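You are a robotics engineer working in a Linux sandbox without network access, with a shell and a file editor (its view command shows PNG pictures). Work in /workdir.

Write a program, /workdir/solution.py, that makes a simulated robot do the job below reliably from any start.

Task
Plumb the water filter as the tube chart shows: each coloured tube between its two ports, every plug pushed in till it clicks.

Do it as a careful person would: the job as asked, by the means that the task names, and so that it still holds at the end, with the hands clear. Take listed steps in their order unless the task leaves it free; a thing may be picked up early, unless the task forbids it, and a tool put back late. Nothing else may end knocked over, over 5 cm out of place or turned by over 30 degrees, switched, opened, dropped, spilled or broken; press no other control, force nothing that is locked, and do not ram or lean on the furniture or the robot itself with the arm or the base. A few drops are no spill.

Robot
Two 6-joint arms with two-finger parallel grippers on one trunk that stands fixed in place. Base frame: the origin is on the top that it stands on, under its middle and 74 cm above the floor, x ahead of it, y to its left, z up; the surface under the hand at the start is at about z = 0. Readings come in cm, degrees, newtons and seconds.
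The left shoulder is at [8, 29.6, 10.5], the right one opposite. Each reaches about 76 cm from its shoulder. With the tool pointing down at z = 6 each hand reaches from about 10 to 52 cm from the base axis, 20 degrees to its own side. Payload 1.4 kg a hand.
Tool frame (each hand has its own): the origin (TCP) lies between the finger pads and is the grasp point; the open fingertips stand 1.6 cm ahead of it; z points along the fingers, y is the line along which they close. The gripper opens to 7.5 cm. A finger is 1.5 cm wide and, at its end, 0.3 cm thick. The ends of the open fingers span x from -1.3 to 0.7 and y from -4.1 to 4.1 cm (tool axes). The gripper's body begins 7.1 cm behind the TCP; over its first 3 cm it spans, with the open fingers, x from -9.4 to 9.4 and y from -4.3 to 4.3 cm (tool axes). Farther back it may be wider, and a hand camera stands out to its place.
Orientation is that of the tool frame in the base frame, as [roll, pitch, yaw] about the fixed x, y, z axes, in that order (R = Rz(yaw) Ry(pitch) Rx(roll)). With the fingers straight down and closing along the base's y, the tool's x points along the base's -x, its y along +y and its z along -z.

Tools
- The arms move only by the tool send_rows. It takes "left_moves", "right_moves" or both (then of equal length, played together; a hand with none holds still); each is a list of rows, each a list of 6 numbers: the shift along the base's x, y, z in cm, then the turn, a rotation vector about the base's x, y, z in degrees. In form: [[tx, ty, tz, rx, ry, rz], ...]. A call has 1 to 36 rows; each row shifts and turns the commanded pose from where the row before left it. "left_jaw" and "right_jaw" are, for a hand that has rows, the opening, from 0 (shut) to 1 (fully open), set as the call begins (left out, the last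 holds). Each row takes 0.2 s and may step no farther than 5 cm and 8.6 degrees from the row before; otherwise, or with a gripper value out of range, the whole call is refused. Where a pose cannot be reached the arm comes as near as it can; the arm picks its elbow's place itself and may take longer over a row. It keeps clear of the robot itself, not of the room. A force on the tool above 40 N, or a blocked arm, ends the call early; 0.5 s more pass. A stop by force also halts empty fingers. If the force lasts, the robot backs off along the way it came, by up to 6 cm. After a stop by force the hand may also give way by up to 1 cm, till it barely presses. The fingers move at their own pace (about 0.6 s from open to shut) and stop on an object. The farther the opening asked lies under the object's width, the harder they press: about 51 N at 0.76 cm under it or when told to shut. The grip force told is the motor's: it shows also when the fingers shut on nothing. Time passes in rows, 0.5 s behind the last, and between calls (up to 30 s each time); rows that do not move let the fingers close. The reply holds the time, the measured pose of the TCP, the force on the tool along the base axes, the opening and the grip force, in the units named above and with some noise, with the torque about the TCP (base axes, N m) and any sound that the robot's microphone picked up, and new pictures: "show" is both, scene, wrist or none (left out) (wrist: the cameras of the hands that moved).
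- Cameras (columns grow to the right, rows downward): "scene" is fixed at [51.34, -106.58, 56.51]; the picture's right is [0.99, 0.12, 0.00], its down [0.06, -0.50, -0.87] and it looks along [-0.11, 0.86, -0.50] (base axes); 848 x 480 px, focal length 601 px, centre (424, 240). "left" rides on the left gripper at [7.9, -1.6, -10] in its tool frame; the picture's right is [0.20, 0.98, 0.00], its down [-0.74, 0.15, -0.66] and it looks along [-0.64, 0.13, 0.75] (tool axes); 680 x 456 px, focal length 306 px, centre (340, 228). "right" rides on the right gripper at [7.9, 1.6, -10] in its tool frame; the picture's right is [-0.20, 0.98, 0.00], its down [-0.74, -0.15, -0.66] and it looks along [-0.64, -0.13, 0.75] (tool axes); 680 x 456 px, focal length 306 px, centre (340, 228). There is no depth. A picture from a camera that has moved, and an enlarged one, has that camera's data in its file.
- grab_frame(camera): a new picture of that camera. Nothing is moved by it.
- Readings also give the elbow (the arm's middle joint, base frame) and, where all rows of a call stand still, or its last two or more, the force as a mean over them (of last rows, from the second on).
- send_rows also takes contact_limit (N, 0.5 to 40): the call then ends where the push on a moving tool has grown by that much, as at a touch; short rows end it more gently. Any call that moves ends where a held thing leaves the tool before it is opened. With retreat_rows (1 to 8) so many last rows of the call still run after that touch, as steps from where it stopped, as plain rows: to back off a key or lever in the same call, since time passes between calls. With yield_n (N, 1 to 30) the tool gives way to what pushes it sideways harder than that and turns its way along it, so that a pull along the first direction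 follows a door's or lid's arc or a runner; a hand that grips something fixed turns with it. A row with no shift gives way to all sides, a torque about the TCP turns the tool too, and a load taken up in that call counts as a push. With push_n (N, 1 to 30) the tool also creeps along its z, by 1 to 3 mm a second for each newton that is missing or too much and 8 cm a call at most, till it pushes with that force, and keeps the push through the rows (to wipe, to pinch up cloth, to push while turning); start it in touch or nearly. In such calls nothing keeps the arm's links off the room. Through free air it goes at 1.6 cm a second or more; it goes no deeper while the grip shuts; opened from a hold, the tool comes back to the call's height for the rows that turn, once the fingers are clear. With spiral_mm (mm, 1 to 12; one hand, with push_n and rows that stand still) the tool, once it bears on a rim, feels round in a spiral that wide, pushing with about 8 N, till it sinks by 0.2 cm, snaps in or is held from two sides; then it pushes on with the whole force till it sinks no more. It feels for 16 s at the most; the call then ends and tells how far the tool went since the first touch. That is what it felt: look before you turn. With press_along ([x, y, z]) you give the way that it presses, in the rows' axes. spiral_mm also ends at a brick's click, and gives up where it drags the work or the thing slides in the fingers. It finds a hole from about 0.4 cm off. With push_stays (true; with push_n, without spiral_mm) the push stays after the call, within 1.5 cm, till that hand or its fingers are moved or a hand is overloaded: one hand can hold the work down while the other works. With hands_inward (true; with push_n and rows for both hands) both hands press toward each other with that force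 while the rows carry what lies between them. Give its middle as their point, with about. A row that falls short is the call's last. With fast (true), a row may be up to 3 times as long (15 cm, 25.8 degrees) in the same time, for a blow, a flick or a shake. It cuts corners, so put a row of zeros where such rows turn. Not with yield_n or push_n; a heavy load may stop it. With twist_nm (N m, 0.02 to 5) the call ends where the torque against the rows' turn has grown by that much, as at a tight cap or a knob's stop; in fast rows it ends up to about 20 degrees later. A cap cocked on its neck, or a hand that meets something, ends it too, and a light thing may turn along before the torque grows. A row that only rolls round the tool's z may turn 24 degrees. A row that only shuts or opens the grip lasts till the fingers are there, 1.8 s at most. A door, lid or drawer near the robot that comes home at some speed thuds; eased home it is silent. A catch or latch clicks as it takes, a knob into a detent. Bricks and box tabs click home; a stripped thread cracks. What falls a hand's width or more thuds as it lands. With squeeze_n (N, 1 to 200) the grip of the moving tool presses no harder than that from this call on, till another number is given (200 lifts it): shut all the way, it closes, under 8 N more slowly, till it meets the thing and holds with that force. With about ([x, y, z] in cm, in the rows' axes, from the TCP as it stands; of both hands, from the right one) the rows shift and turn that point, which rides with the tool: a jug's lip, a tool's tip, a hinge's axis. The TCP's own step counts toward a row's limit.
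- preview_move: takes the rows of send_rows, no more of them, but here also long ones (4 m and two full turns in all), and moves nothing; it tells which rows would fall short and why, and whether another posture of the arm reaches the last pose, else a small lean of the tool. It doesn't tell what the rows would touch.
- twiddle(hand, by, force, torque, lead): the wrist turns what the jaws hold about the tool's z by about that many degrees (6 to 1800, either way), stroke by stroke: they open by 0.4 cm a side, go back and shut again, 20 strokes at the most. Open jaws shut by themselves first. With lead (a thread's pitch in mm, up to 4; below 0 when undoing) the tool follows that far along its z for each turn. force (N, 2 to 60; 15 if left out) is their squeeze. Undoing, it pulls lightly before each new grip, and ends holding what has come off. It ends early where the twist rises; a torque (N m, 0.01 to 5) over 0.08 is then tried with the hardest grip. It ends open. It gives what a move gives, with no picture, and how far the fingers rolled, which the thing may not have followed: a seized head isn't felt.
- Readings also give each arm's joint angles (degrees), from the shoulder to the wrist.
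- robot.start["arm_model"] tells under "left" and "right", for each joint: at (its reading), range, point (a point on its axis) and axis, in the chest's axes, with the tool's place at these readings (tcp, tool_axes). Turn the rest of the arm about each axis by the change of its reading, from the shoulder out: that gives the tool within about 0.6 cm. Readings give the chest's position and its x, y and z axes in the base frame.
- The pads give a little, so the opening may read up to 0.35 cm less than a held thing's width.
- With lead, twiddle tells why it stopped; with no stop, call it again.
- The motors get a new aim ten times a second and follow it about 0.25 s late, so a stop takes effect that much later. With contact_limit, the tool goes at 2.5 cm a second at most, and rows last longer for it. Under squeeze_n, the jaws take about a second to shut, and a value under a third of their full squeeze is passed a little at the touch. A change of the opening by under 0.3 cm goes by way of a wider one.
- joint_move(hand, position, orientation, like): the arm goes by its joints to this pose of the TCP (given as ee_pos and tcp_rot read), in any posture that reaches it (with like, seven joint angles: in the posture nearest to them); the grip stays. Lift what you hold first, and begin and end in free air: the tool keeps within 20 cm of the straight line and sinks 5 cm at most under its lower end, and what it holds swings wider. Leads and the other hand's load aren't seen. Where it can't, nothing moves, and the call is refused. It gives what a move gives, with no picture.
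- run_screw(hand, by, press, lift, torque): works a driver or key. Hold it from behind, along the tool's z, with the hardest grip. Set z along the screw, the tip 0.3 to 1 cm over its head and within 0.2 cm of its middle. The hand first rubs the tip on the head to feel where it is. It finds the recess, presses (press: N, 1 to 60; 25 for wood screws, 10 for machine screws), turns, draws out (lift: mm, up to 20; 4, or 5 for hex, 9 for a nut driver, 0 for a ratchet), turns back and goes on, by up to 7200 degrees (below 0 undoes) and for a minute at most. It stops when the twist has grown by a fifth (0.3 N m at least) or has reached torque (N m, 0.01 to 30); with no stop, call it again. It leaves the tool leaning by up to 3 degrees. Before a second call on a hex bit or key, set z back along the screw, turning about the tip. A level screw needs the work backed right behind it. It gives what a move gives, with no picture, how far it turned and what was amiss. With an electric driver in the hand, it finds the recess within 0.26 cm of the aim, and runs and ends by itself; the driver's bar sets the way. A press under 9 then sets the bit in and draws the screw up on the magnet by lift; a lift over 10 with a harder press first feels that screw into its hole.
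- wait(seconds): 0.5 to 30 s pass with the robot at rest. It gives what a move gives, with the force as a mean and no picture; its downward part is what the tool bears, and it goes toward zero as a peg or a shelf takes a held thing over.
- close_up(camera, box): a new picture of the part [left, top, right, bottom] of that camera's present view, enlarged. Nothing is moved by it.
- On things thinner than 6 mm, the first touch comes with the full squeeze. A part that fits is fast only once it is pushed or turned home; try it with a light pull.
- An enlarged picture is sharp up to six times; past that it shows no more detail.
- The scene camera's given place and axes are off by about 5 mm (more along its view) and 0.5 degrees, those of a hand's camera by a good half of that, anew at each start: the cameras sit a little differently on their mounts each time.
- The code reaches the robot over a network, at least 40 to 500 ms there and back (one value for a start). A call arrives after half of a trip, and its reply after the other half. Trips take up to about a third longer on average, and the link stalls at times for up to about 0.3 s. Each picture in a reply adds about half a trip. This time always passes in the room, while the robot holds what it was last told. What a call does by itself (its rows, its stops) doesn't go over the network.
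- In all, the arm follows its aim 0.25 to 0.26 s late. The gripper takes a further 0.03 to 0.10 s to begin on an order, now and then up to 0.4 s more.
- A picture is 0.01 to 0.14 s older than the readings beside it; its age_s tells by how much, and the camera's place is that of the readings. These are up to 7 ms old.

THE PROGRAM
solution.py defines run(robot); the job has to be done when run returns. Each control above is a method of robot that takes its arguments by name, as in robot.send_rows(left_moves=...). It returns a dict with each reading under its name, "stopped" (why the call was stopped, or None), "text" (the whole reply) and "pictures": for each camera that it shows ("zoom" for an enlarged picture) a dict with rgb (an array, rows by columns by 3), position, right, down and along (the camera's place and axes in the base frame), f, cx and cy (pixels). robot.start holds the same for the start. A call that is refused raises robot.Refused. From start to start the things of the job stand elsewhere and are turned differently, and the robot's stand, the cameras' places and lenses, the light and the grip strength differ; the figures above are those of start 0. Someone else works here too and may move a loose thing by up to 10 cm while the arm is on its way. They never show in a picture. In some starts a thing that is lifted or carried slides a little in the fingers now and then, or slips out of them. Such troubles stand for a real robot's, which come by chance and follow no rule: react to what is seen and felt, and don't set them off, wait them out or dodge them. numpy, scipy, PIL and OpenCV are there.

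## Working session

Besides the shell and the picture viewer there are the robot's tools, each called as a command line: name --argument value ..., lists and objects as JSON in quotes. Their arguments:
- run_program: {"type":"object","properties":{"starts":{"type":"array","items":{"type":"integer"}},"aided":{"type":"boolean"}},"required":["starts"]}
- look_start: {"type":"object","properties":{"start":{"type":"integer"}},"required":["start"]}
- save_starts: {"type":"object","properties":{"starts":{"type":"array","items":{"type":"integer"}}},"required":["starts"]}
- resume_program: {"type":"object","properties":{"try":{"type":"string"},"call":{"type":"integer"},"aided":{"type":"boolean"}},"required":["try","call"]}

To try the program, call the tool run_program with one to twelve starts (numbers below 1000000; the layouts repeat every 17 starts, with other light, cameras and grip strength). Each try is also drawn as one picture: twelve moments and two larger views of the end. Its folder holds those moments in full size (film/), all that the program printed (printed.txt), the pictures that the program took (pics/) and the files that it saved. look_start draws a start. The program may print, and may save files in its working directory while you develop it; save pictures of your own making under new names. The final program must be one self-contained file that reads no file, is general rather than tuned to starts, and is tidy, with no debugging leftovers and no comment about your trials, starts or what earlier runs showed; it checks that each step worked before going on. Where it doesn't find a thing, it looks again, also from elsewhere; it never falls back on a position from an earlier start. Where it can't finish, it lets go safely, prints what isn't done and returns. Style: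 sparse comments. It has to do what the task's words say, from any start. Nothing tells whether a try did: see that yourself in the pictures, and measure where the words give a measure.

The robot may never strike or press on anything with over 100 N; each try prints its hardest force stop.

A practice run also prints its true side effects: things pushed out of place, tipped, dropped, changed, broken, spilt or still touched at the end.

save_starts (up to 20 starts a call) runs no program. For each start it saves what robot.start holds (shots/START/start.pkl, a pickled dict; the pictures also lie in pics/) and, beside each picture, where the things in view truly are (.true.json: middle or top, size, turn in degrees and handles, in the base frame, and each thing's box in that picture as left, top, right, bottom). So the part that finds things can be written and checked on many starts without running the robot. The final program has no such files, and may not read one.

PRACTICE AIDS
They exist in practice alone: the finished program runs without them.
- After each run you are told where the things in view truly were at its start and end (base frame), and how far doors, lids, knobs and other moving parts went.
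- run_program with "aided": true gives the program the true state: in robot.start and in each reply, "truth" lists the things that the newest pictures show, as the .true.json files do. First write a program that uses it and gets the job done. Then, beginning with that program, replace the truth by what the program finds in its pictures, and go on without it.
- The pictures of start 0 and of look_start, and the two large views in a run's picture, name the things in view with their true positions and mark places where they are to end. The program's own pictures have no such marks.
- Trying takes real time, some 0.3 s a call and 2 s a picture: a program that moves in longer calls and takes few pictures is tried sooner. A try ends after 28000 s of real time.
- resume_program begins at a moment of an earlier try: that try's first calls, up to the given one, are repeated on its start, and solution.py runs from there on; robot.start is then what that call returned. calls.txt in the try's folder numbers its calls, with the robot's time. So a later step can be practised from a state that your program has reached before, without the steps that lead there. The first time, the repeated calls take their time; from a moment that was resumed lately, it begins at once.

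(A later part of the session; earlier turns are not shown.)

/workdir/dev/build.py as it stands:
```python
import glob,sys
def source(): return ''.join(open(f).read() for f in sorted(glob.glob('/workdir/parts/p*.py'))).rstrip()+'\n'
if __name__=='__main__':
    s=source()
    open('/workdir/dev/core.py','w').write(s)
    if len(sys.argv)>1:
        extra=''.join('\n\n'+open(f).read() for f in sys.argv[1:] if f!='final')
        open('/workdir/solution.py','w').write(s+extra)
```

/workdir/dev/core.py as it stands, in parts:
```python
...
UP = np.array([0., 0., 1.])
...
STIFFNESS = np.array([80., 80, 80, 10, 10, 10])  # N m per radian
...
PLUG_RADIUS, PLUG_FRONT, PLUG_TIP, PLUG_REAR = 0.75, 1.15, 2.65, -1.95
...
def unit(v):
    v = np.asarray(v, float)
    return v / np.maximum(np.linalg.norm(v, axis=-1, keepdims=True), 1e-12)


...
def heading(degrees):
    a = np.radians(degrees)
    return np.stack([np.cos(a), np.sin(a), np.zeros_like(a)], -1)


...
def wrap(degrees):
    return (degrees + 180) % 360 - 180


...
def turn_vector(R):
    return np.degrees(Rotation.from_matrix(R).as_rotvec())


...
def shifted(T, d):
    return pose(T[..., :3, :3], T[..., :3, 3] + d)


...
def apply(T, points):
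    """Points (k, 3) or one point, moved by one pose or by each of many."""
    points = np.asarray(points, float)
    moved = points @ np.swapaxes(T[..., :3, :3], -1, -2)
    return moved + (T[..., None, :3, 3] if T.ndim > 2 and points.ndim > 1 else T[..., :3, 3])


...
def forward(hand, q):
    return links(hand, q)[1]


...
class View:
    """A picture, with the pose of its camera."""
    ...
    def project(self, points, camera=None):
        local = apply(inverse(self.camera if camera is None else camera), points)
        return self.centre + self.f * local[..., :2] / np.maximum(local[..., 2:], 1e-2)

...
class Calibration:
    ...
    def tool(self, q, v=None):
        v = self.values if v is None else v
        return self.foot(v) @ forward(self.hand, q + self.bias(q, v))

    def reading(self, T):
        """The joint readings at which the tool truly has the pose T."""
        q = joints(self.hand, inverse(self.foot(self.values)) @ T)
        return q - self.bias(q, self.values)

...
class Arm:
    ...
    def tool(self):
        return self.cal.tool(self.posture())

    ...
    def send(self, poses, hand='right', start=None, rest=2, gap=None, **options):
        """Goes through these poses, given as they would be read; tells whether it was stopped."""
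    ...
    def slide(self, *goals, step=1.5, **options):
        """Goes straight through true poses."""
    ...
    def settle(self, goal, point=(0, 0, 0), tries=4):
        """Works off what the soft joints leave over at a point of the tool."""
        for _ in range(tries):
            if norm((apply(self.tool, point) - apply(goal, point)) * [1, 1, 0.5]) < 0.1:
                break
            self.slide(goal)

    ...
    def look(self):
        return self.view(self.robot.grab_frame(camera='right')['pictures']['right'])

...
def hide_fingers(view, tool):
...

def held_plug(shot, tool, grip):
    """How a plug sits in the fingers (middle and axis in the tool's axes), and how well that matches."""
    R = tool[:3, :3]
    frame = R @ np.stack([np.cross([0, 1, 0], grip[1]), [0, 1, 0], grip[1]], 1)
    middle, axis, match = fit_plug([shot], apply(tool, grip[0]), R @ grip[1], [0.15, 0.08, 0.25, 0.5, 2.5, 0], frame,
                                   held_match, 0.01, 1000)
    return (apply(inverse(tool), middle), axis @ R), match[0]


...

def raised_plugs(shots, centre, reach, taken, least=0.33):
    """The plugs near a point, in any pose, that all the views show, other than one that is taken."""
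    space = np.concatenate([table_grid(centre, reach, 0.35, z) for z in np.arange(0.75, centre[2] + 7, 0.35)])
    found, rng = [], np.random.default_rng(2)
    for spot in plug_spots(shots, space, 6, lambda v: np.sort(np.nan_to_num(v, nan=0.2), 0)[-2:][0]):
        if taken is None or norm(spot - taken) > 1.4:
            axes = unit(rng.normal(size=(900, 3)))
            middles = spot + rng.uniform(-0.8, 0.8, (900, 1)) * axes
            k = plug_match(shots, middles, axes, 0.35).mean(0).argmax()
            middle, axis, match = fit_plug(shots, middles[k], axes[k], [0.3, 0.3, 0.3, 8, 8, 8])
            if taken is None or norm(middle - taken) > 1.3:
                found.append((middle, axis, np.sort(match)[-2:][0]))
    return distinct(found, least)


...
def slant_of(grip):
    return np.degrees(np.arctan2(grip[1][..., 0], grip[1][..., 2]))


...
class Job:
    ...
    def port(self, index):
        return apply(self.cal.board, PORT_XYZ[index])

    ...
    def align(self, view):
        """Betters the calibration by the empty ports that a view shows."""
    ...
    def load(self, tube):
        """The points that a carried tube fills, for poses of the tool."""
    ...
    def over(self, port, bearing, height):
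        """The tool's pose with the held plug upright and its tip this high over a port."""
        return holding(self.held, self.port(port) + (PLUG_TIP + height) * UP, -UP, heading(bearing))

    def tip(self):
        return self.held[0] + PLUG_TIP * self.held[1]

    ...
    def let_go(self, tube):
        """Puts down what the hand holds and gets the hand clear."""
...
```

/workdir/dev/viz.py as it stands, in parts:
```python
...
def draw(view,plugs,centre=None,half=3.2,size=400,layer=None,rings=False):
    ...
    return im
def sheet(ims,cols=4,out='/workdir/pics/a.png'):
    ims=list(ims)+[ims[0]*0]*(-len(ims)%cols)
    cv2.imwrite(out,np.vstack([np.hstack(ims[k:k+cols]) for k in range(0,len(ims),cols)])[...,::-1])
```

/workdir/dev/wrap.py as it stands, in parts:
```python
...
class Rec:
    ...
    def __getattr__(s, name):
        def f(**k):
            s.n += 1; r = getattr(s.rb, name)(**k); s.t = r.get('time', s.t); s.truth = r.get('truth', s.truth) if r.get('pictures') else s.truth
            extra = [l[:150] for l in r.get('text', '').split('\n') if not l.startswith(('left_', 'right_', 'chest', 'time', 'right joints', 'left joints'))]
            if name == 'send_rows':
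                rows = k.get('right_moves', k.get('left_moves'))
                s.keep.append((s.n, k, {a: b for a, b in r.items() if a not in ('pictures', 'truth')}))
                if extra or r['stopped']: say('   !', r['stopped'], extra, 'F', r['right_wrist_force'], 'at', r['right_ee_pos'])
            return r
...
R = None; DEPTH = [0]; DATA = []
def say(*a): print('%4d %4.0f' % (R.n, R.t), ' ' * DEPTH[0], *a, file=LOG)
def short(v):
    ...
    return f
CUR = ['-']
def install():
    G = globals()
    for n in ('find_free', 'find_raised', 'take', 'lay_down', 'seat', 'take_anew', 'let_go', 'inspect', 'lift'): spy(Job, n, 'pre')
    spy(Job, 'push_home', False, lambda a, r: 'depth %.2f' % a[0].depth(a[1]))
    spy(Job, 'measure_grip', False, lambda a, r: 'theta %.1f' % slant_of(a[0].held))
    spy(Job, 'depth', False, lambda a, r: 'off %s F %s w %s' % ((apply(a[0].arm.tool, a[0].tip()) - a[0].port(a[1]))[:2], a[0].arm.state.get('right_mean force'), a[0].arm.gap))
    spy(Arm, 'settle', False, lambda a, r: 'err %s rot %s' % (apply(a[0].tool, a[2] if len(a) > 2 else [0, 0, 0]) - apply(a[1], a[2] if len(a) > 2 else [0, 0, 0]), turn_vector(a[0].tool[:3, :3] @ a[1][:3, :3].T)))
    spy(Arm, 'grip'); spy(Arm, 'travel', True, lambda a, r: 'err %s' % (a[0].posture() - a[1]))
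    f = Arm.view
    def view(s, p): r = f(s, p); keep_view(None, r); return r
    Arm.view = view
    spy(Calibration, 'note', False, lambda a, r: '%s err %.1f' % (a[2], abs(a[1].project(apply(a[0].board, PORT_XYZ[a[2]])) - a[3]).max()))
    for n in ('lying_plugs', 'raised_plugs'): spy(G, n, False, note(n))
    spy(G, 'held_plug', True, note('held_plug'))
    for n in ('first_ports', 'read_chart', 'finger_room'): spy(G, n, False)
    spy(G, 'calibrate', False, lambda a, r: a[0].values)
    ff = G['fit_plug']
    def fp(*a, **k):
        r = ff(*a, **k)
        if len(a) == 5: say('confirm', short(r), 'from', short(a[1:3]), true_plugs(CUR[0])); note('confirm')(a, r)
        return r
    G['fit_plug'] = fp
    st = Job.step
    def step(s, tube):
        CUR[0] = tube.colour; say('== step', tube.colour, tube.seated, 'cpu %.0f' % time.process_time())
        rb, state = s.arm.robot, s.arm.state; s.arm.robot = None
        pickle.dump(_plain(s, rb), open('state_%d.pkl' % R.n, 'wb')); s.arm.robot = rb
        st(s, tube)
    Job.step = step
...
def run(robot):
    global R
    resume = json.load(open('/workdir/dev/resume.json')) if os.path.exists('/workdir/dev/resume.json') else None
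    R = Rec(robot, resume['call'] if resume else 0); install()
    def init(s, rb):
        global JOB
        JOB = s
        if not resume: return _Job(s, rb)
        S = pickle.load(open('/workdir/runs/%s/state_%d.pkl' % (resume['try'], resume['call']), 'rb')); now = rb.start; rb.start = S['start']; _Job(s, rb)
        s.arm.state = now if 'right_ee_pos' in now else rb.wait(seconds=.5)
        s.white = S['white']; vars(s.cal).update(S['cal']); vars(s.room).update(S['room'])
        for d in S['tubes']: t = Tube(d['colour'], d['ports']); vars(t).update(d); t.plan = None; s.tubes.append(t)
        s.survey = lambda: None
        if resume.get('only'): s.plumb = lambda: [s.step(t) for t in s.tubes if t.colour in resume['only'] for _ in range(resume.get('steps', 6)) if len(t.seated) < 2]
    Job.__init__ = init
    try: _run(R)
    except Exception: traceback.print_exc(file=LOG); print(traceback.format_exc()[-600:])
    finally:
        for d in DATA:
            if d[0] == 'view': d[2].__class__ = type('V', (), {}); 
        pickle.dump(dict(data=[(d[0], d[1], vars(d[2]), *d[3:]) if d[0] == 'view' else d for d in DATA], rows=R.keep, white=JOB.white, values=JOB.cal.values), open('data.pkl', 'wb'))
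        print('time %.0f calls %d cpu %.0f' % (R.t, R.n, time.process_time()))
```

```bash
cd /workdir/runs/019_start2; ls pics | grep png | head -50 | tr '\n' ' '; ls film; sed -n 98,122p calls.txt | cut -c1-200; cat > /workdir/dev/rows.py <<'E'
import pickle,sys,numpy as np
np.set_printoptions(precision=2, suppress=True, linewidth=220)
D=pickle.load(open('/workdir/runs/%s/data.pkl'%sys.argv[1],'rb'))
a,b=int(sys.argv[2]),int(sys.argv[3])
for n,k,r in D['rows']:
    if a<=n<=b:
        rows=np.array(k.get('right_moves',k.get('left_moves')))
        print(n,'%.0f'%r['time'],len(rows),'sum',rows.sum(0),{x:y for x,y in k.items() if 'moves' not in x},'\n     pos',r['right_ee_pos'],r['right_tcp_rot'],'F',r.get('right_mean force',r['right_wrist_force']),'T',r['right_torque'],'w',r['right_grip_width'])
E
python3 /workdir/dev/rows.py 019_start2 101 120; python3 /workdir/dev/rows.py 019_start2 148 161; python3 /workdir/dev/rows.py 019_start2 43 50
```

```text
000_left.png 000_right.png 000_scene.png 006_right.png 008_right.png 011_right.png 014_right.png 017_right.png 019_right.png 022_right.png 025_right.png 028_right.png 043_right.png 046_right.png 055_right.png 056_zoom.png 070_right.png 073_right.png 077_right.png 083_right.png 084_zoom.png 098_right.png 1000_right.png 1002_right.png 1004_right.png 1006_right.png 1008_right.png 1010_right.png 1012_right.png 1014_right.png 1016_right.png 1018_right.png 1020_right.png 1022_right.png 1024_right.png 1026_right.png 1028_right.png 102_right.png 1030_right.png 1032_right.png 1034_right.png 1036_right.png 1038_right.png 1040_right.png 1043_right.png 1045_right.png 1047_right.png 1049_right.png 1051_right.png 1053_right.png 00_0s.png
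01_82s.png
02_153s.png
03_265s.png
04_448s.png
05_696s.png
06_1098s.png
07_1359s.png
08_1684s.png
09_2074s.png
10_2561s.png
11_3011s.png
98 278.2 s send_rows
99 278.3 s grab_frame
100 278.6 s close_up
101 280.7 s send_rows
102 282.0 s send_rows
103 283.2 s send_rows
104 284.5 s send_rows
105 298.2 s send_rows
106 299.9 s send_rows
107 301.2 s send_rows
108 301.3 s grab_frame
109 301.6 s close_up
110 303.6 s send_rows
111 304.9 s send_rows
112 323.4 s send_rows
113 325.1 s send_rows
114 327.6 s send_rows
115 330.0 s send_rows
116 331.5 s send_rows
117 333.0 s send_rows
118 334.3 s send_rows
119 335.6 s send_rows
120 337.0 s send_rows
121 346.6 s send_rows
122 348.1 s send_rows
101 281 4 sum [-0.41  0.26 -2.91  3.1   0.94  0.61] {} 
     pos [25.72, -15.33, 10.63] [-179.8, -45.6, 101.7] F [0.34, -0.28, 0.79] T [-0.01, -0.01, 0.01] w 1.29
102 282 3 sum [ 0.21 -0.15 -0.22  0.18 -0.24 -0.06] {} 
     pos [25.81, -15.37, 10.34] [179.8, -46.0, 102.1] F [-0.05, 0.65, 0.17] T [-0.06, 0.01, 0.01] w 1.29
103 283 3 sum [ 0.12 -0.11  0.07 -0.27 -0.05 -0.17] {} 
     pos [25.81, -15.46, 10.31] [179.8, -46.0, 102.1] F [-0.99, 0.8, -0.66] T [-0.03, 0.01, -0.02] w 1.29
104 284 3 sum [ 0.12 -0.02  0.1  -0.27 -0.05 -0.17] {} 
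     pos [25.92, -15.47, 10.36] [179.9, -46.0, 101.9] F [-0.77, 0.59, -0.89] T [0.0, 0.0, 0.02] w 1.29
105 298 3 sum [0. 0. 0. 0. 0. 0.] {'push_n': 14, 'press_along': [0, 0, -1], 'spiral_mm': 4} 
     pos [25.82, -14.04, 8.09] [174.8, -46.7, 102.7] F [0.33, -1.1, 7.74] T [0.04, 0.02, 0.01] w 1.29
106 300 5 sum [ 0.72  0.96  2.35  6.37 -1.56 -0.72] {} 
     pos [26.44, -13.42, 9.7] [171.5, -50.5, 104.9] F [0.7, -0.22, -1.11] T [-0.04, 0.01, 0.01] w 1.29
107 301 3 sum [ 0.   -0.    0.93  0.01  0.    0.  ] {} 
     pos [26.48, -13.42, 10.51] [171.1, -50.4, 105.2] F [-0.37, -0.21, -1.07] T [-0.03, 0.01, 0.05] w 1.29
110 304 4 sum [-0.51 -2.12  0.09 -4.96  4.73  3.26] {} 
     pos [25.87, -15.31, 10.96] [179.1, -47.5, 102.3] F [-1.72, 1.31, -1.02] T [0.01, 0.0, -0.04] w 1.29
111 305 3 sum [ 0.1  -0.23 -0.46 -0.9   0.3   0.15] {} 
     pos [25.95, -15.54, 10.55] [180.0, -46.7, 101.8] F [-1.24, 0.71, -0.35] T [0.01, -0.02, -0.01] w 1.29
112 323 3 sum [0. 0. 0. 0. 0. 0.] {'push_n': 14, 'press_along': [0, 0, -1], 'spiral_mm': 5} 
     pos [25.95, -14.8, 8.74] [176.2, -53.3, 102.8] F [-0.03, 0.09, 7.91] T [-0.66, -0.18, -0.26] w 1.29
113 325 5 sum [ 0.44  1.04  2.69  7.43  0.08 -1.66] {} 
     pos [25.92, -14.72, 8.96] [176.0, -53.8, 102.7] F [2.2, -3.72, 1.53] T [-0.3, -0.07, -0.05] w 1.29
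114 328 9 sum [ -1.36  -3.87  -7.67 -22.58   0.05   4.98] {} 
     pos [25.84, -14.71, 8.09] [177.7, -50.5, 102.0] F [-1.05, 3.05, 26.94] T [-1.13, -0.48, -0.76] w 1.29
115 330 9 sum [ 1.36  3.87  7.67 22.58 -0.05 -4.98] {} 
     pos [25.75, -14.57, 8.84] [174.9, -52.6, 104.6] F [-0.7, -0.94, 3.82] T [-0.5, -0.11, -0.06] w 1.29
116 332 3 sum [0. 0. 0. 0. 0. 0.] {'right_jaw': 0.29333333333333333} 
     pos [25.44, -14.61, 8.95] [177.4, -53.1, 102.2] F [-1.04, -2.18, 4.75] T [-0.6, -0.14, -0.2] w 2.2
117 333 4 sum [ 0.45 -0.7  -0.47 -6.6   0.16  1.55] {} 
     pos [25.71, -15.14, 8.21] [179.6, -47.9, 102.4] F [-1.1, -0.21, -0.31] T [0.02, -0.02, -0.01] w 2.19
118 334 3 sum [ 0.18 -0.17  0.27 -1.22 -0.14 -0.34] {} 
     pos [25.91, -15.33, 8.28] [-179.6, -46.5, 101.6] F [0.72, -0.52, -0.93] T [0.0, 0.0, 0.01] w 2.19
119 336 3 sum [-0.02  0.02  0.2   0.26 -0.38 -0.12] {} 
     pos [25.95, -15.32, 8.49] [179.8, -46.4, 101.9] F [0.66, -0.38, -0.6] T [0.0, 0.01, 0.02] w 2.19
120 337 3 sum [0. 0. 0. 0. 0. 0.] {'right_jaw': 0.0} 
     pos [25.9, -15.35, 8.51] [-179.8, -46.5, 101.6] F [-0.2, -0.22, 0.11] T [-0.01, -0.05, 0.0] w 0.49
148 404 4 sum [-0.11 -0.14 -2.99  2.97  0.93 -0.32] {} 
     pos [25.96, -15.61, 10.41] [-179.7, -45.5, 101.4] F [0.09, 0.68, 0.2] T [-0.02, 0.05, -0.01] w 1.31
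149 406 3 sum [ 0.    0.09  0.    0.77 -0.27  0.17] {} 
     pos [25.92, -15.54, 10.35] [179.8, -45.8, 102.0] F [0.47, -0.34, -0.23] T [-0.03, 0.02, -0.01] w 1.31
150 425 3 sum [0. 0. 0. 0. 0. 0.] {'push_n': 14, 'press_along': [0, 0, -1], 'spiral_mm': 4} 
     pos [25.99, -15.94, 8.15] [-179.8, -51.8, 102.7] F [-0.57, -2.15, 8.21] T [-0.85, 0.19, 1.0] w 1.31
151 426 5 sum [-0.03  0.77  2.29  5.49  1.86 -1.95] {} 
     pos [25.92, -15.87, 8.4] [179.7, -52.4, 102.9] F [1.87, 6.47, 0.02] T [-0.22, 0.09, 0.8] w 1.3
152 428 4 sum [ 0.9   0.9   1.1   4.39 -1.94 -1.25] {} 
     pos [26.0, -15.82, 8.42] [178.9, -52.5, 103.2] F [-0.58, 0.21, 1.45] T [-0.59, 0.14, 0.82] w 1.3
153 430 9 sum [ -0.57  -3.86  -7.4  -20.92  -3.12   6.23] {} 
     pos [25.93, -16.04, 7.87] [179.8, -50.9, 103.1] F [-1.6, 11.69, 22.27] T [-1.48, 0.08, 0.42] w 1.3
154 433 9 sum [ 0.57  3.86  7.4  20.92  3.12 -6.23] {} 
     pos [26.03, -15.81, 8.35] [179.8, -52.3, 102.4] F [0.78, 1.19, 2.48] T [-0.92, 0.1, 0.88] w 1.3
155 434 3 sum [0. 0. 0. 0. 0. 0.] {'right_jaw': 0.29333333333333333} 
     pos [26.69, -15.72, 8.98] [178.5, -54.8, 101.2] F [0.12, 0.33, 0.16] T [-0.06, 0.04, 0.03] w 2.22
156 436 4 sum [-0.79  0.42 -0.49 -8.58 -1.    1.71] {} 
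     pos [26.46, -15.34, 8.9] [177.8, -47.5, 102.3] F [1.06, -1.29, -0.07] T [0.0, 0.03, -0.02] w 2.22
157 437 3 sum [-0.56  0.04 -0.41 -1.55  0.98  1.07] {} 
     pos [25.91, -15.24, 8.51] [179.5, -46.2, 102.2] F [0.09, -0.41, -0.1] T [0.02, 0.01, -0.01] w 2.22
158 438 3 sum [0. 0. 0. 0. 0. 0.] {'right_jaw': 0.0} 
     pos [25.84, -15.25, 8.52] [179.8, -46.3, 101.9] F [-0.62, -1.38, 0.74] T [-0.03, 0.0, -0.02] w 1.31
159 441 11 sum [ -1.03  -5.28  -8.31 -25.28  -0.6    5.2 ] {} 
     pos [25.76, -15.43, 7.35] [-179.3, -43.8, 102.4] F [-0.01, -0.68, 26.47] T [0.34, -0.02, -0.05] w 1.31
160 445 13 sum [ 1.25  6.01 10.23 30.33  0.72 -6.27] {} 
     pos [25.9, -15.27, 7.93] [179.9, -45.4, 102.3] F [-0.46, 1.91, -7.82] T [0.02, -0.06, -0.02] w 1.3
161 446 4 sum [-0.23 -0.73 -1.92 -5.05 -0.12  1.07] {} 
     pos [25.87, -15.29, 7.88] [180.0, -45.1, 102.2] F [0.65, 1.31, 0.33] T [0.04, 0.02, 0.02] w 1.3
43 132 5 sum [ 0.02  0.28 -3.3   0.42  0.14  0.28] {} 
     pos [42.91, -16.09, 10.27] [178.8, -42.2, 92.0] F [0.46, -0.47, 0.58] T [-0.04, 0.01, -0.01] w 1.28
44 134 3 sum [ 0.03 -0.1  -0.27  0.03 -0.02  0.35] {} 
     pos [42.91, -16.12, 10.01] [178.8, -42.4, 92.4] F [-0.18, -0.05, -0.01] T [-0.06, 0.04, -0.01] w 1.28
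45 145 3 sum [0. 0. 0. 0. 0. 0.] {'push_n': 14, 'press_along': [0, 0, -1], 'spiral_mm': 4} 
     pos [42.82, -16.57, 8.46] [179.5, -48.9, 92.1] F [-2.9, -5.06, 7.51] T [0.06, 0.05, -0.01] w 1.28
46 146 5 sum [-0.33 -0.15  2.26  3.48  0.95 -1.03] {} 
     pos [42.8, -16.68, 8.57] [179.5, -49.0, 92.0] F [1.79, 4.06, -5.32] T [0.0, -0.09, -0.04] w 1.28
47 148 4 sum [ 0.1   0.27 -1.56 -2.18 -0.27  0.94] {} 
     pos [42.77, -16.52, 8.49] [179.7, -48.9, 92.0] F [0.18, -0.29, -0.12] T [-0.02, -0.04, 0.02] w 1.28
48 150 9 sum [ -2.7   -3.98  -9.94 -21.85   7.66   3.4 ] {} 
     pos [42.74, -16.71, 7.44] [179.4, -46.2, 92.8] F [2.03, 2.53, 19.66] T [0.23, -0.06, -0.01] w 1.28
49 153 11 sum [ 3.07  4.64 12.71 27.36 -9.57 -3.85] {} 
     pos [42.82, -16.53, 8.11] [178.9, -47.7, 92.9] F [0.23, 2.2, -9.6] T [-0.11, -0.03, -0.05] w 1.28
50 155 4 sum [-0.37 -0.66 -2.77 -5.51  1.91  0.45] {} 
     pos [42.8, -16.56, 8.03] [179.2, -47.5, 92.6] F [2.13, 1.66, -1.41] T [-0.08, 0.0, 0.02] w 1.28
```

```bash
cd /workdir/dev; cat viz.py; cat > rl.py <<'E'
import pickle,sys,glob,os,numpy as np,cv2
from core import *
import core
np.set_printoptions(precision=2, suppress=True, linewidth=220)
class Run:
    def __init__(s,name):
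        s.dir=glob.glob('/workdir/runs/%s*'%name)[0]
        class U(pickle.Unpickler):
            def find_class(self,m,n):
                if hasattr(core,n) and not m.startswith(('numpy','builtins')): return getattr(core,n)
                return super().find_class(m,n)
        s.U=U
        s.D=U(open(s.dir+'/data.pkl','rb')).load(); s.white=s.D['white']
        pics=sorted((f for f in glob.glob(s.dir+'/pics/*.png') if not os.path.basename(f).startswith('000')),key=lambda f:int(os.path.basename(f).split('_')[0]))
        vs=[d for d in s.D['data'] if d[0]=='view']
        assert len(pics)>=len(vs),(len(pics),len(vs))
        s.files={d[1]:f for d,f in zip(vs,pics[-len(vs):])}; s.vs={d[1]:d for d in vs}
    def view(s,n,camera=None,hide=True):
        d=s.vs[n]; v=View.__new__(View); vars(v).update(d[2]); v.rgb=cv2.imread(s.files[n])[...,::-1].copy(); v.hidden=np.zeros(v.rgb.shape[:2],np.uint8); v.tool=d[3]; v.truth=d[5]
        if hide: hide_fingers(v,d[3])
        if camera is not None: v.camera=camera
        return v
    def items(s,kind): return [d for d in s.D['data'] if d[0]==kind]
    def state(s,n): return s.U(open(s.dir+'/state_%d.pkl'%n,'rb')).load()
def tplugs(truth,colour):
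    T=truth['things'] if isinstance(truth,dict) else truth
    return [t for t in T if t['name']==colour+' tube plug']
E
cat > h1.py <<'E'
from rl import *
import viz
R=Run(sys.argv[1]); ims=[]
for d in R.items('held_plug')[:int(sys.argv[2])]:
    n=d[2][0][0]; v=R.view(n,d[2][0][1],False); tool,prior=d[4]; (m,a),sc=d[5]
    print(n,d[3],R.files[n][-12:],prior[0],slant_of(prior),m,slant_of((m,a)),sc)
    ims.append(viz.draw(v,[(apply(tool,m),tool[:3,:3]@a)],1.6,True)) if 0 else None
    im=v.rgb.copy()
    for (mm,aa),col in (((m,a),(0,255,0)),(prior[:2],(0,255,255))):
        M,A=apply(tool,mm),tool[:3,:3]@aa; u=unit(np.cross(A,[1,.1,0])); w=np.cross(A,u); ph=np.radians(np.arange(0,360,12))[:,None]
        for al,r in ((PLUG_REAR,.46),(-PLUG_FRONT,.75),(PLUG_FRONT,.75)):
            for p in v.project(M+al*A+r*(np.cos(ph)*u+np.sin(ph)*w)): cv2.circle(im,tuple(int(k) for k in p),1,col,-1)
    cv2.putText(im,str(n),(5,25),0,.8,(255,255,255),2); ims.append(im[:,112:568])
while len(ims)%3: ims.append(0*ims[0])
cv2.imwrite('/workdir/pics/a.png',np.vstack([np.hstack(ims[k:k+3]) for k in range(0,len(ims),3)])[...,::-1])
E
python3 h1.py 019 6
```

```text
from core import *
def draw(view,plugs,centre=None,half=3.2,size=400,layer=None,rings=False):
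    c=plugs[0][0] if centre is None else centre
    k=view.f/norm(c-view.camera[:3,3]); z=size/2/half/k; u=view.project(c)
    src=view.rgb if layer is None else np.repeat(np.nan_to_num(layer[...,:1],nan=.3)*255,3,2).astype(np.uint8)
    im=cv2.warpAffine(src,np.array([[z,0,size/2-z*(u[0]-.5)-.5],[0,z,size/2-z*(u[1]-.5)-.5]]),(size,size))
    f=lambda X:((view.project(X)-u)*z+size/2).round().astype(int)
    for j,p in enumerate(plugs):
        P,N,w=plug_outline(view.camera[:3,3],p[0][None],p[1][None]); col=[(255,0,255),(0,255,255),(255,255,255)][j%3]
        if rings:
            u_=unit(np.cross(p[1],view.camera[:3,1])); v_=np.cross(p[1],u_); ph=np.radians(np.arange(24)*15.)[:,None]
            for t,r,cc in ((PLUG_REAR,.46,(0,255,255)),(-1.15,.75,(255,0,255)),(1.15,.75,(255,255,255))):
                for x in f(p[0]+t*p[1]+r*(np.cos(ph)*u_+np.sin(ph)*v_)): cv2.circle(im,tuple(map(int,x)),1,cc,-1)
            w=0*w
        for x,ww in zip(f(P[0]),w[0]):
            if ww>.1: cv2.circle(im,tuple(map(int,x)),2,col,-1)
        cv2.drawMarker(im,tuple(map(int,f(p[0]+PLUG_TIP*p[1]))),col,cv2.MARKER_CROSS,10)
    return im
def sheet(ims,cols=4,out='/workdir/pics/a.png'):
    ims=list(ims)+[ims[0]*0]*(-len(ims)%cols)
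    cv2.imwrite(out,np.vstack([np.hstack(ims[k:k+cols]) for k in range(0,len(ims),cols)])[...,::-1])
42 red 056_zoom.png [-0.36  0.    1.47] -44.556053536356764 [-0.22 -0.08  1.31] -44.16902671300798 0.539934502075771
65 red 084_zoom.png [-0.24 -0.    1.35] -34.995488192297294 [-0.17 -0.03  1.44] -36.34582223369972 0.5991114579750163
100 orange 124_zoom.png [-0.3  -0.    1.55] -44.891674805143154 [-0.52  0.01  1.75] -47.254980260362146 0.7488515830873248
109 orange 135_zoom.png [-0.52  0.01  1.75] -47.254980260362146 [-0.56 -0.03  1.86] -48.1958125653913 0.8649416975661368
147 orange 177_zoom.png [-0.28  0.    1.59] -44.757851356965986 [-0.49 -0.02  1.79] -47.69115000761303 0.742986287845538
341 green 386_zoom.png [-0.36 -0.    1.54] -44.91082988644495 [-0.28 -0.08  1.56] -45.07002754290147 0.5406547110477822
```

View /workdir/pics/a.png

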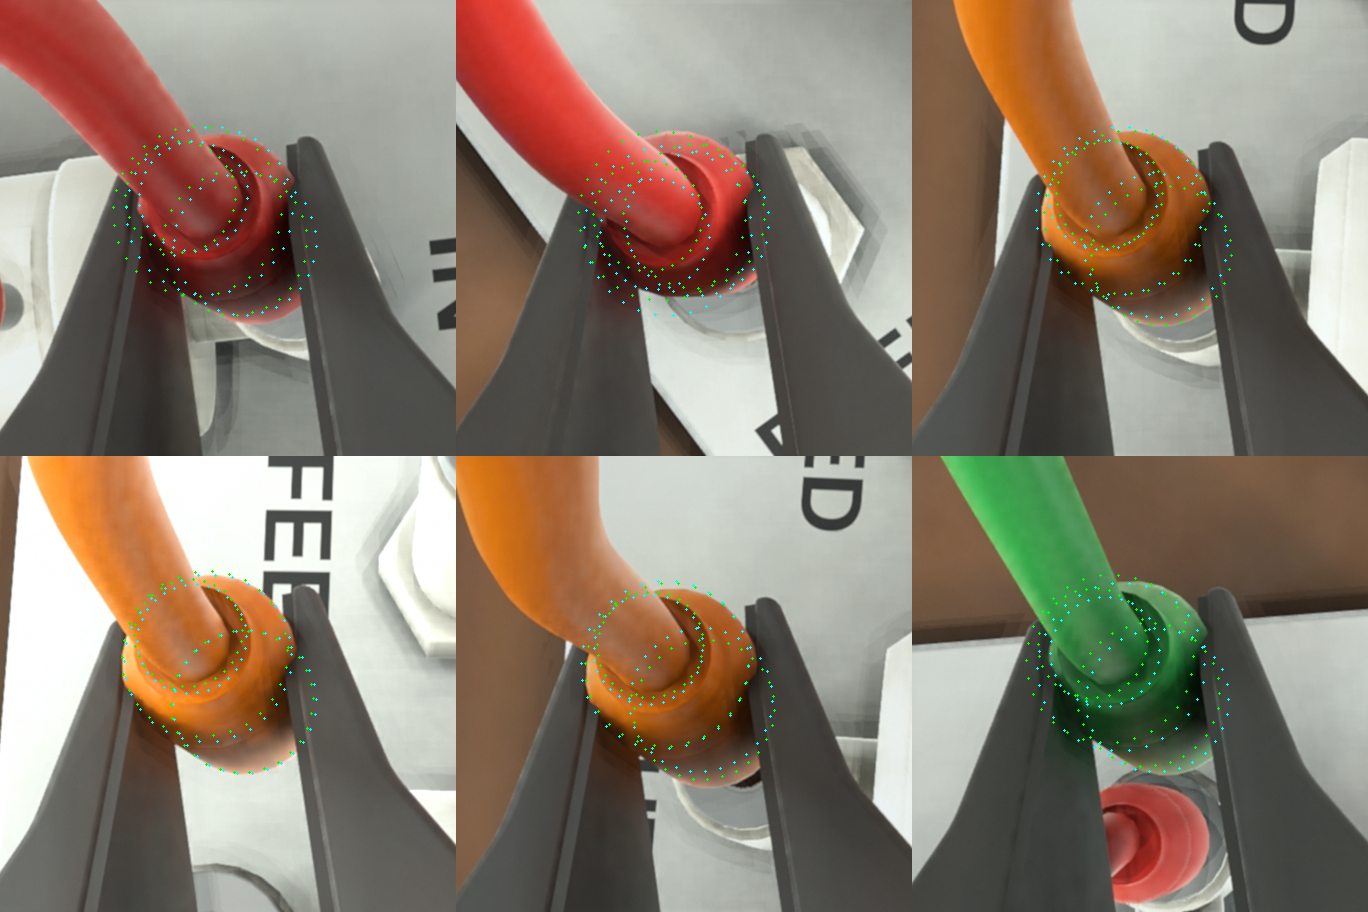

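```bash
cd /workdir/dev; cat > h2.py <<'E'
from rl import *
import viz
R=Run(sys.argv[1]); ims=[]; lo,hi=int(sys.argv[2]),int(sys.argv[3])
c=np.array(eval(sys.argv[4])) if len(sys.argv)>4 else None
seen=set()
for d in R.items('raised_plugs')[::-1]:
    if lo<=d[1]<=hi:
        for n,cam in d[2]:
            if n in seen: continue
            seen.add(n); v=R.view(n,cam)
            im=viz.draw(v,d[5] or [(c,-UP)],c if c is not None else d[4][0],7,400); cv2.putText(im,str(n),(5,25),0,.8,(255,255,255),2); ims.append((n,im))
viz.sheet([i for n,i in sorted(ims,key=lambda k:k[0])])
E
python3 h2.py 019 160 191 "[30.5,-11.6,5.25]"; grep "< note" ../runs/019_start2/log.txt | awk '$1>16 && $1<200' | cut -c1-100
```

```text
  41  129   < note  = None [0 1 2] err 0.8 
  54  160   < note  = None [ 0  1  2 10] err 2.5 
  64  187   < note  = None [1 2] err 1.3 
 125  352   < note  = None [1 2] err 0.3 
 165  452   < note  = None [ 9 10] err 0.8 
```

View /workdir/pics/a.png

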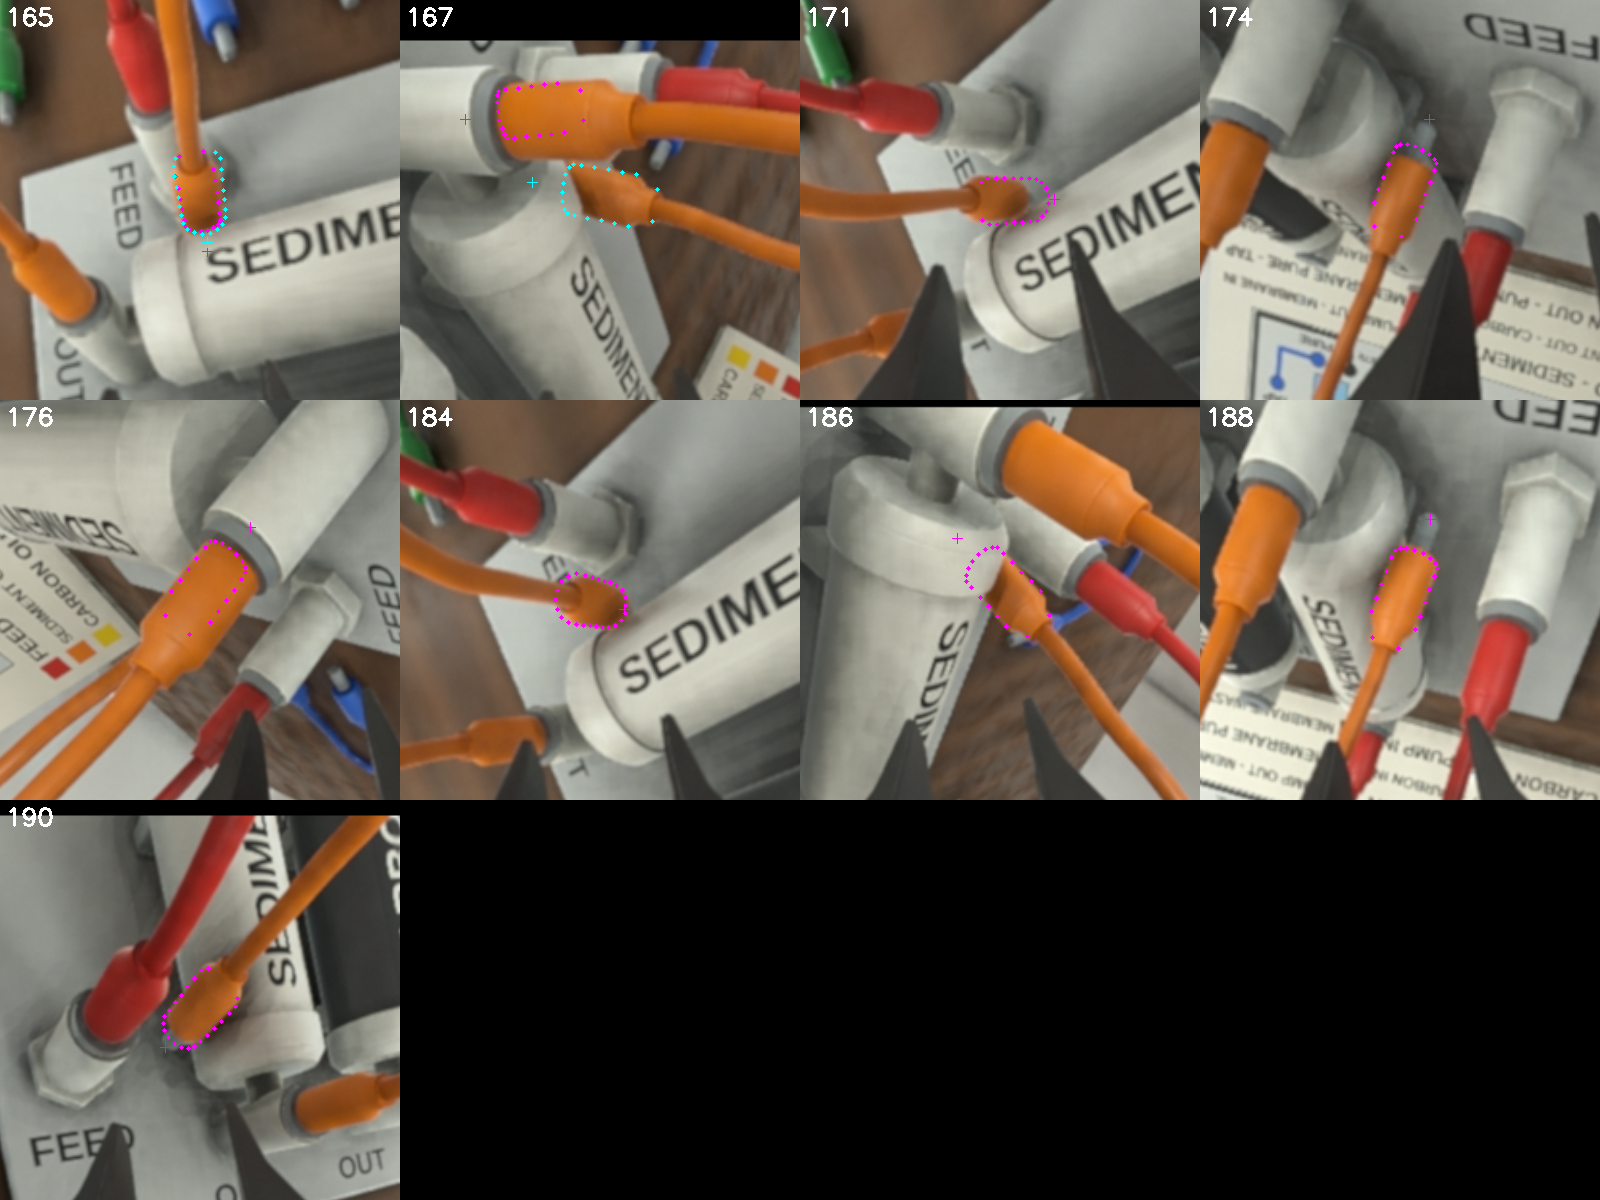

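```bash
cd /workdir/dev
python3 - <<'E'
s=open('wrap.py').read()
s=s.replace("def say(*a): print('%4d %4.0f' % (R.n, R.t)","T0 = time.time(); LIMIT = dict(setbacks=4, time=1700)\nclass Abort(Exception): pass\ndef say(*a): print('%4d %4.0f' % (R.n, R.t)")
s=s.replace("'right joints', 'left joints'))]","'right joints', 'left joints', 'stops so far', 'stopped in'))]")
s=s.replace("say('   !', r['stopped'], extra,","say('   !', (r['stopped'] or '')[:110], extra,")
s=s.replace("'cpu %.0f' % time.process_time())\n        rb","'cpu %.0f real %.0f' % (time.process_time(), time.time() - T0))\n        if SETBACKS[0] >= LIMIT['setbacks'] or R.t > LIMIT['time']: raise Abort\n        rb")
s=s.replace("CUR = ['-']","CUR = ['-']; SETBACKS = [0]")
s=s.replace("    st = Job.step\n","    lg = Job.let_go\n    def let_go(s, tube): SETBACKS[0] += 1; return lg(s, tube)\n    Job.let_go = let_go\n    st = Job.step\n")
s=s.replace("    except Exception: trace","    except Abort: print('aborted')\n    except Exception: trace")
s=s.replace("print('time %.0f calls %d cpu %.0f' % (R.t, R.n, time.process_time()))","print('time %.0f calls %d cpu %.0f real %.0f' % (R.t, R.n, time.process_time(), time.time() - T0))")
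open('wrap.py','w').write(s)
E
cat > x1.py <<'E'
def aim_for(self, T, F):
    q = self.cal.reading(T); point = self.tip()
    levers = (apply(forward('right', q + 0.01 * np.eye(6)), point) - apply(forward('right', q), point)) / np.radians(1)
    return forward('right', q + np.degrees(levers @ F / STIFFNESS))
def seat(self, tube, port, bearing):
    arm = self.arm
    self.align(arm.look()); self.measure_grip_keep = self.held
    side, fwd = heading(bearing), heading(bearing + 90)
    def st(tag):
        d = apply(arm.tool, self.tip()) - self.port(port)
        say(tag, 'f %.2f s %.2f depth %.2f' % (d @ fwd, d @ side, -d[2]), 'tilt', turn_vector(arm.tool[:3, :3] @ self.over(port, bearing, 0)[:3, :3].T), 'F', arm.state.get('right_mean force'), 'T', arm.state['right_torque'])
    def at(f, s, h): return shifted(self.over(port, bearing, h), f * fwd + s * side)
    for f, s in [(0, 0), (.15, 0), (-.15, 0), (.3, 0), (-.3, 0), (0, .15), (0, -.15), (0, .3), (0, -.3)]:
        say('--- offset', f, s)
        arm.slide(at(f, s, .6)); arm.settle(at(f, s, .5), self.tip(), 3); st('hover')
        a0 = aim_for(self, at(f, s, .5), 0 * UP); a1 = aim_for(self, at(f, s, -.1), 0 * UP); a2 = aim_for(self, at(f, s, -.1), -3 * UP); a3 = aim_for(self, at(f, s, -.1), -7 * UP)
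        arm.send([a1], start=a0); st('down')
        arm.send([a2], start=a1); st('3N')
        arm.send([a3], start=a2); st('7N')
        arm.send([a2, a1, a0, shifted(a0, .5 * UP)], start=a3); st('back')
    raise Abort
Job.seat = seat
E
echo '{"try":"019_start2","call":30,"only":["red"],"steps":1}' > resume.json; python3 build.py wrap.py x1.py
```

```text
(no output)
```

resume_program --try "019_start2" --call 30 --aided true

```text
start 2: the program ran to its end; ended at 221 s after 74 calls; force stops 0; side effects: red tube a is still touched; picture: runs/020_start2/film.png
truly, at the start (base frame, cm): red tube middle [38.3, -61.5, 0.4]; red tube plug middle [33.8, -53.3, 0.8], turned 16.0 degrees; red tube plug middle [38.9, -52.2, 0.8], turned -172.0 degrees; orange tube middle [46.1, 9.3, 0.4]; orange tube plug middle [44.4, -0.7, 0.8], turned 175.0 degrees; orange tube plug middle [49.5, -0.2, 0.8], turned 16.0 degrees; yellow tube middle [18.7, -61.7, 0.4]; yellow tube plug middle [15.3, -52.2, 0.8], turned 10.0 degrees; yellow tube plug middle [20.4, -51.7, 0.8], turned -179.0 degrees; green tube middle [21.2, 10.5, 0.4]; blue tube middle [34.9, 6.3, 0.5]; blue tube plug middle [32.6, -0.7, 0.8], turned 178.0 degrees; black tube middle [53.3, -59.7, 0.4]; black tube plug middle [51.9, -49.5, 0.8], turned -2.0 degrees; black tube plug middle [57.1, -50.2, 0.8], turned 169.0 degrees; water filter unit middle [33.9, -26.4, 3.0], turned -94.0 degrees
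truly, at the end (base frame, cm): red tube middle [39.6, -15.2, 17.6]; red tube plug middle [42.8, -15.9, 9.4], turned 88.0 degrees; red tube plug middle [38.9, -15.2, 8.1], turned 88.0 degrees; orange tube middle [46.1, 9.3, 0.4]; orange tube plug middle [44.4, -0.7, 0.8], turned 175.0 degrees; orange tube plug middle [49.5, -0.2, 0.8], turned 16.0 degrees; yellow tube middle [18.7, -61.7, 0.4]; yellow tube plug middle [15.3, -52.2, 0.8], turned 10.0 degrees; yellow tube plug middle [20.4, -51.7, 0.8], turned -179.0 degrees; green tube middle [21.2, 10.5, 0.4]; green tube plug middle [17.5, 0.9, 0.8], turned 168.0 degrees; green tube plug middle [22.7, 0.4, 0.8], turned 0.0 degrees; blue tube middle [34.9, 6.3, 0.5]; blue tube plug middle [32.6, -0.7, 0.8], turned 178.0 degrees; blue tube plug middle [37.8, -0.4, 0.8], turned 6.0 degrees; black tube middle [53.3, -59.7, 0.4]
aborted
time 221 calls 104 cpu 12 real 390
```

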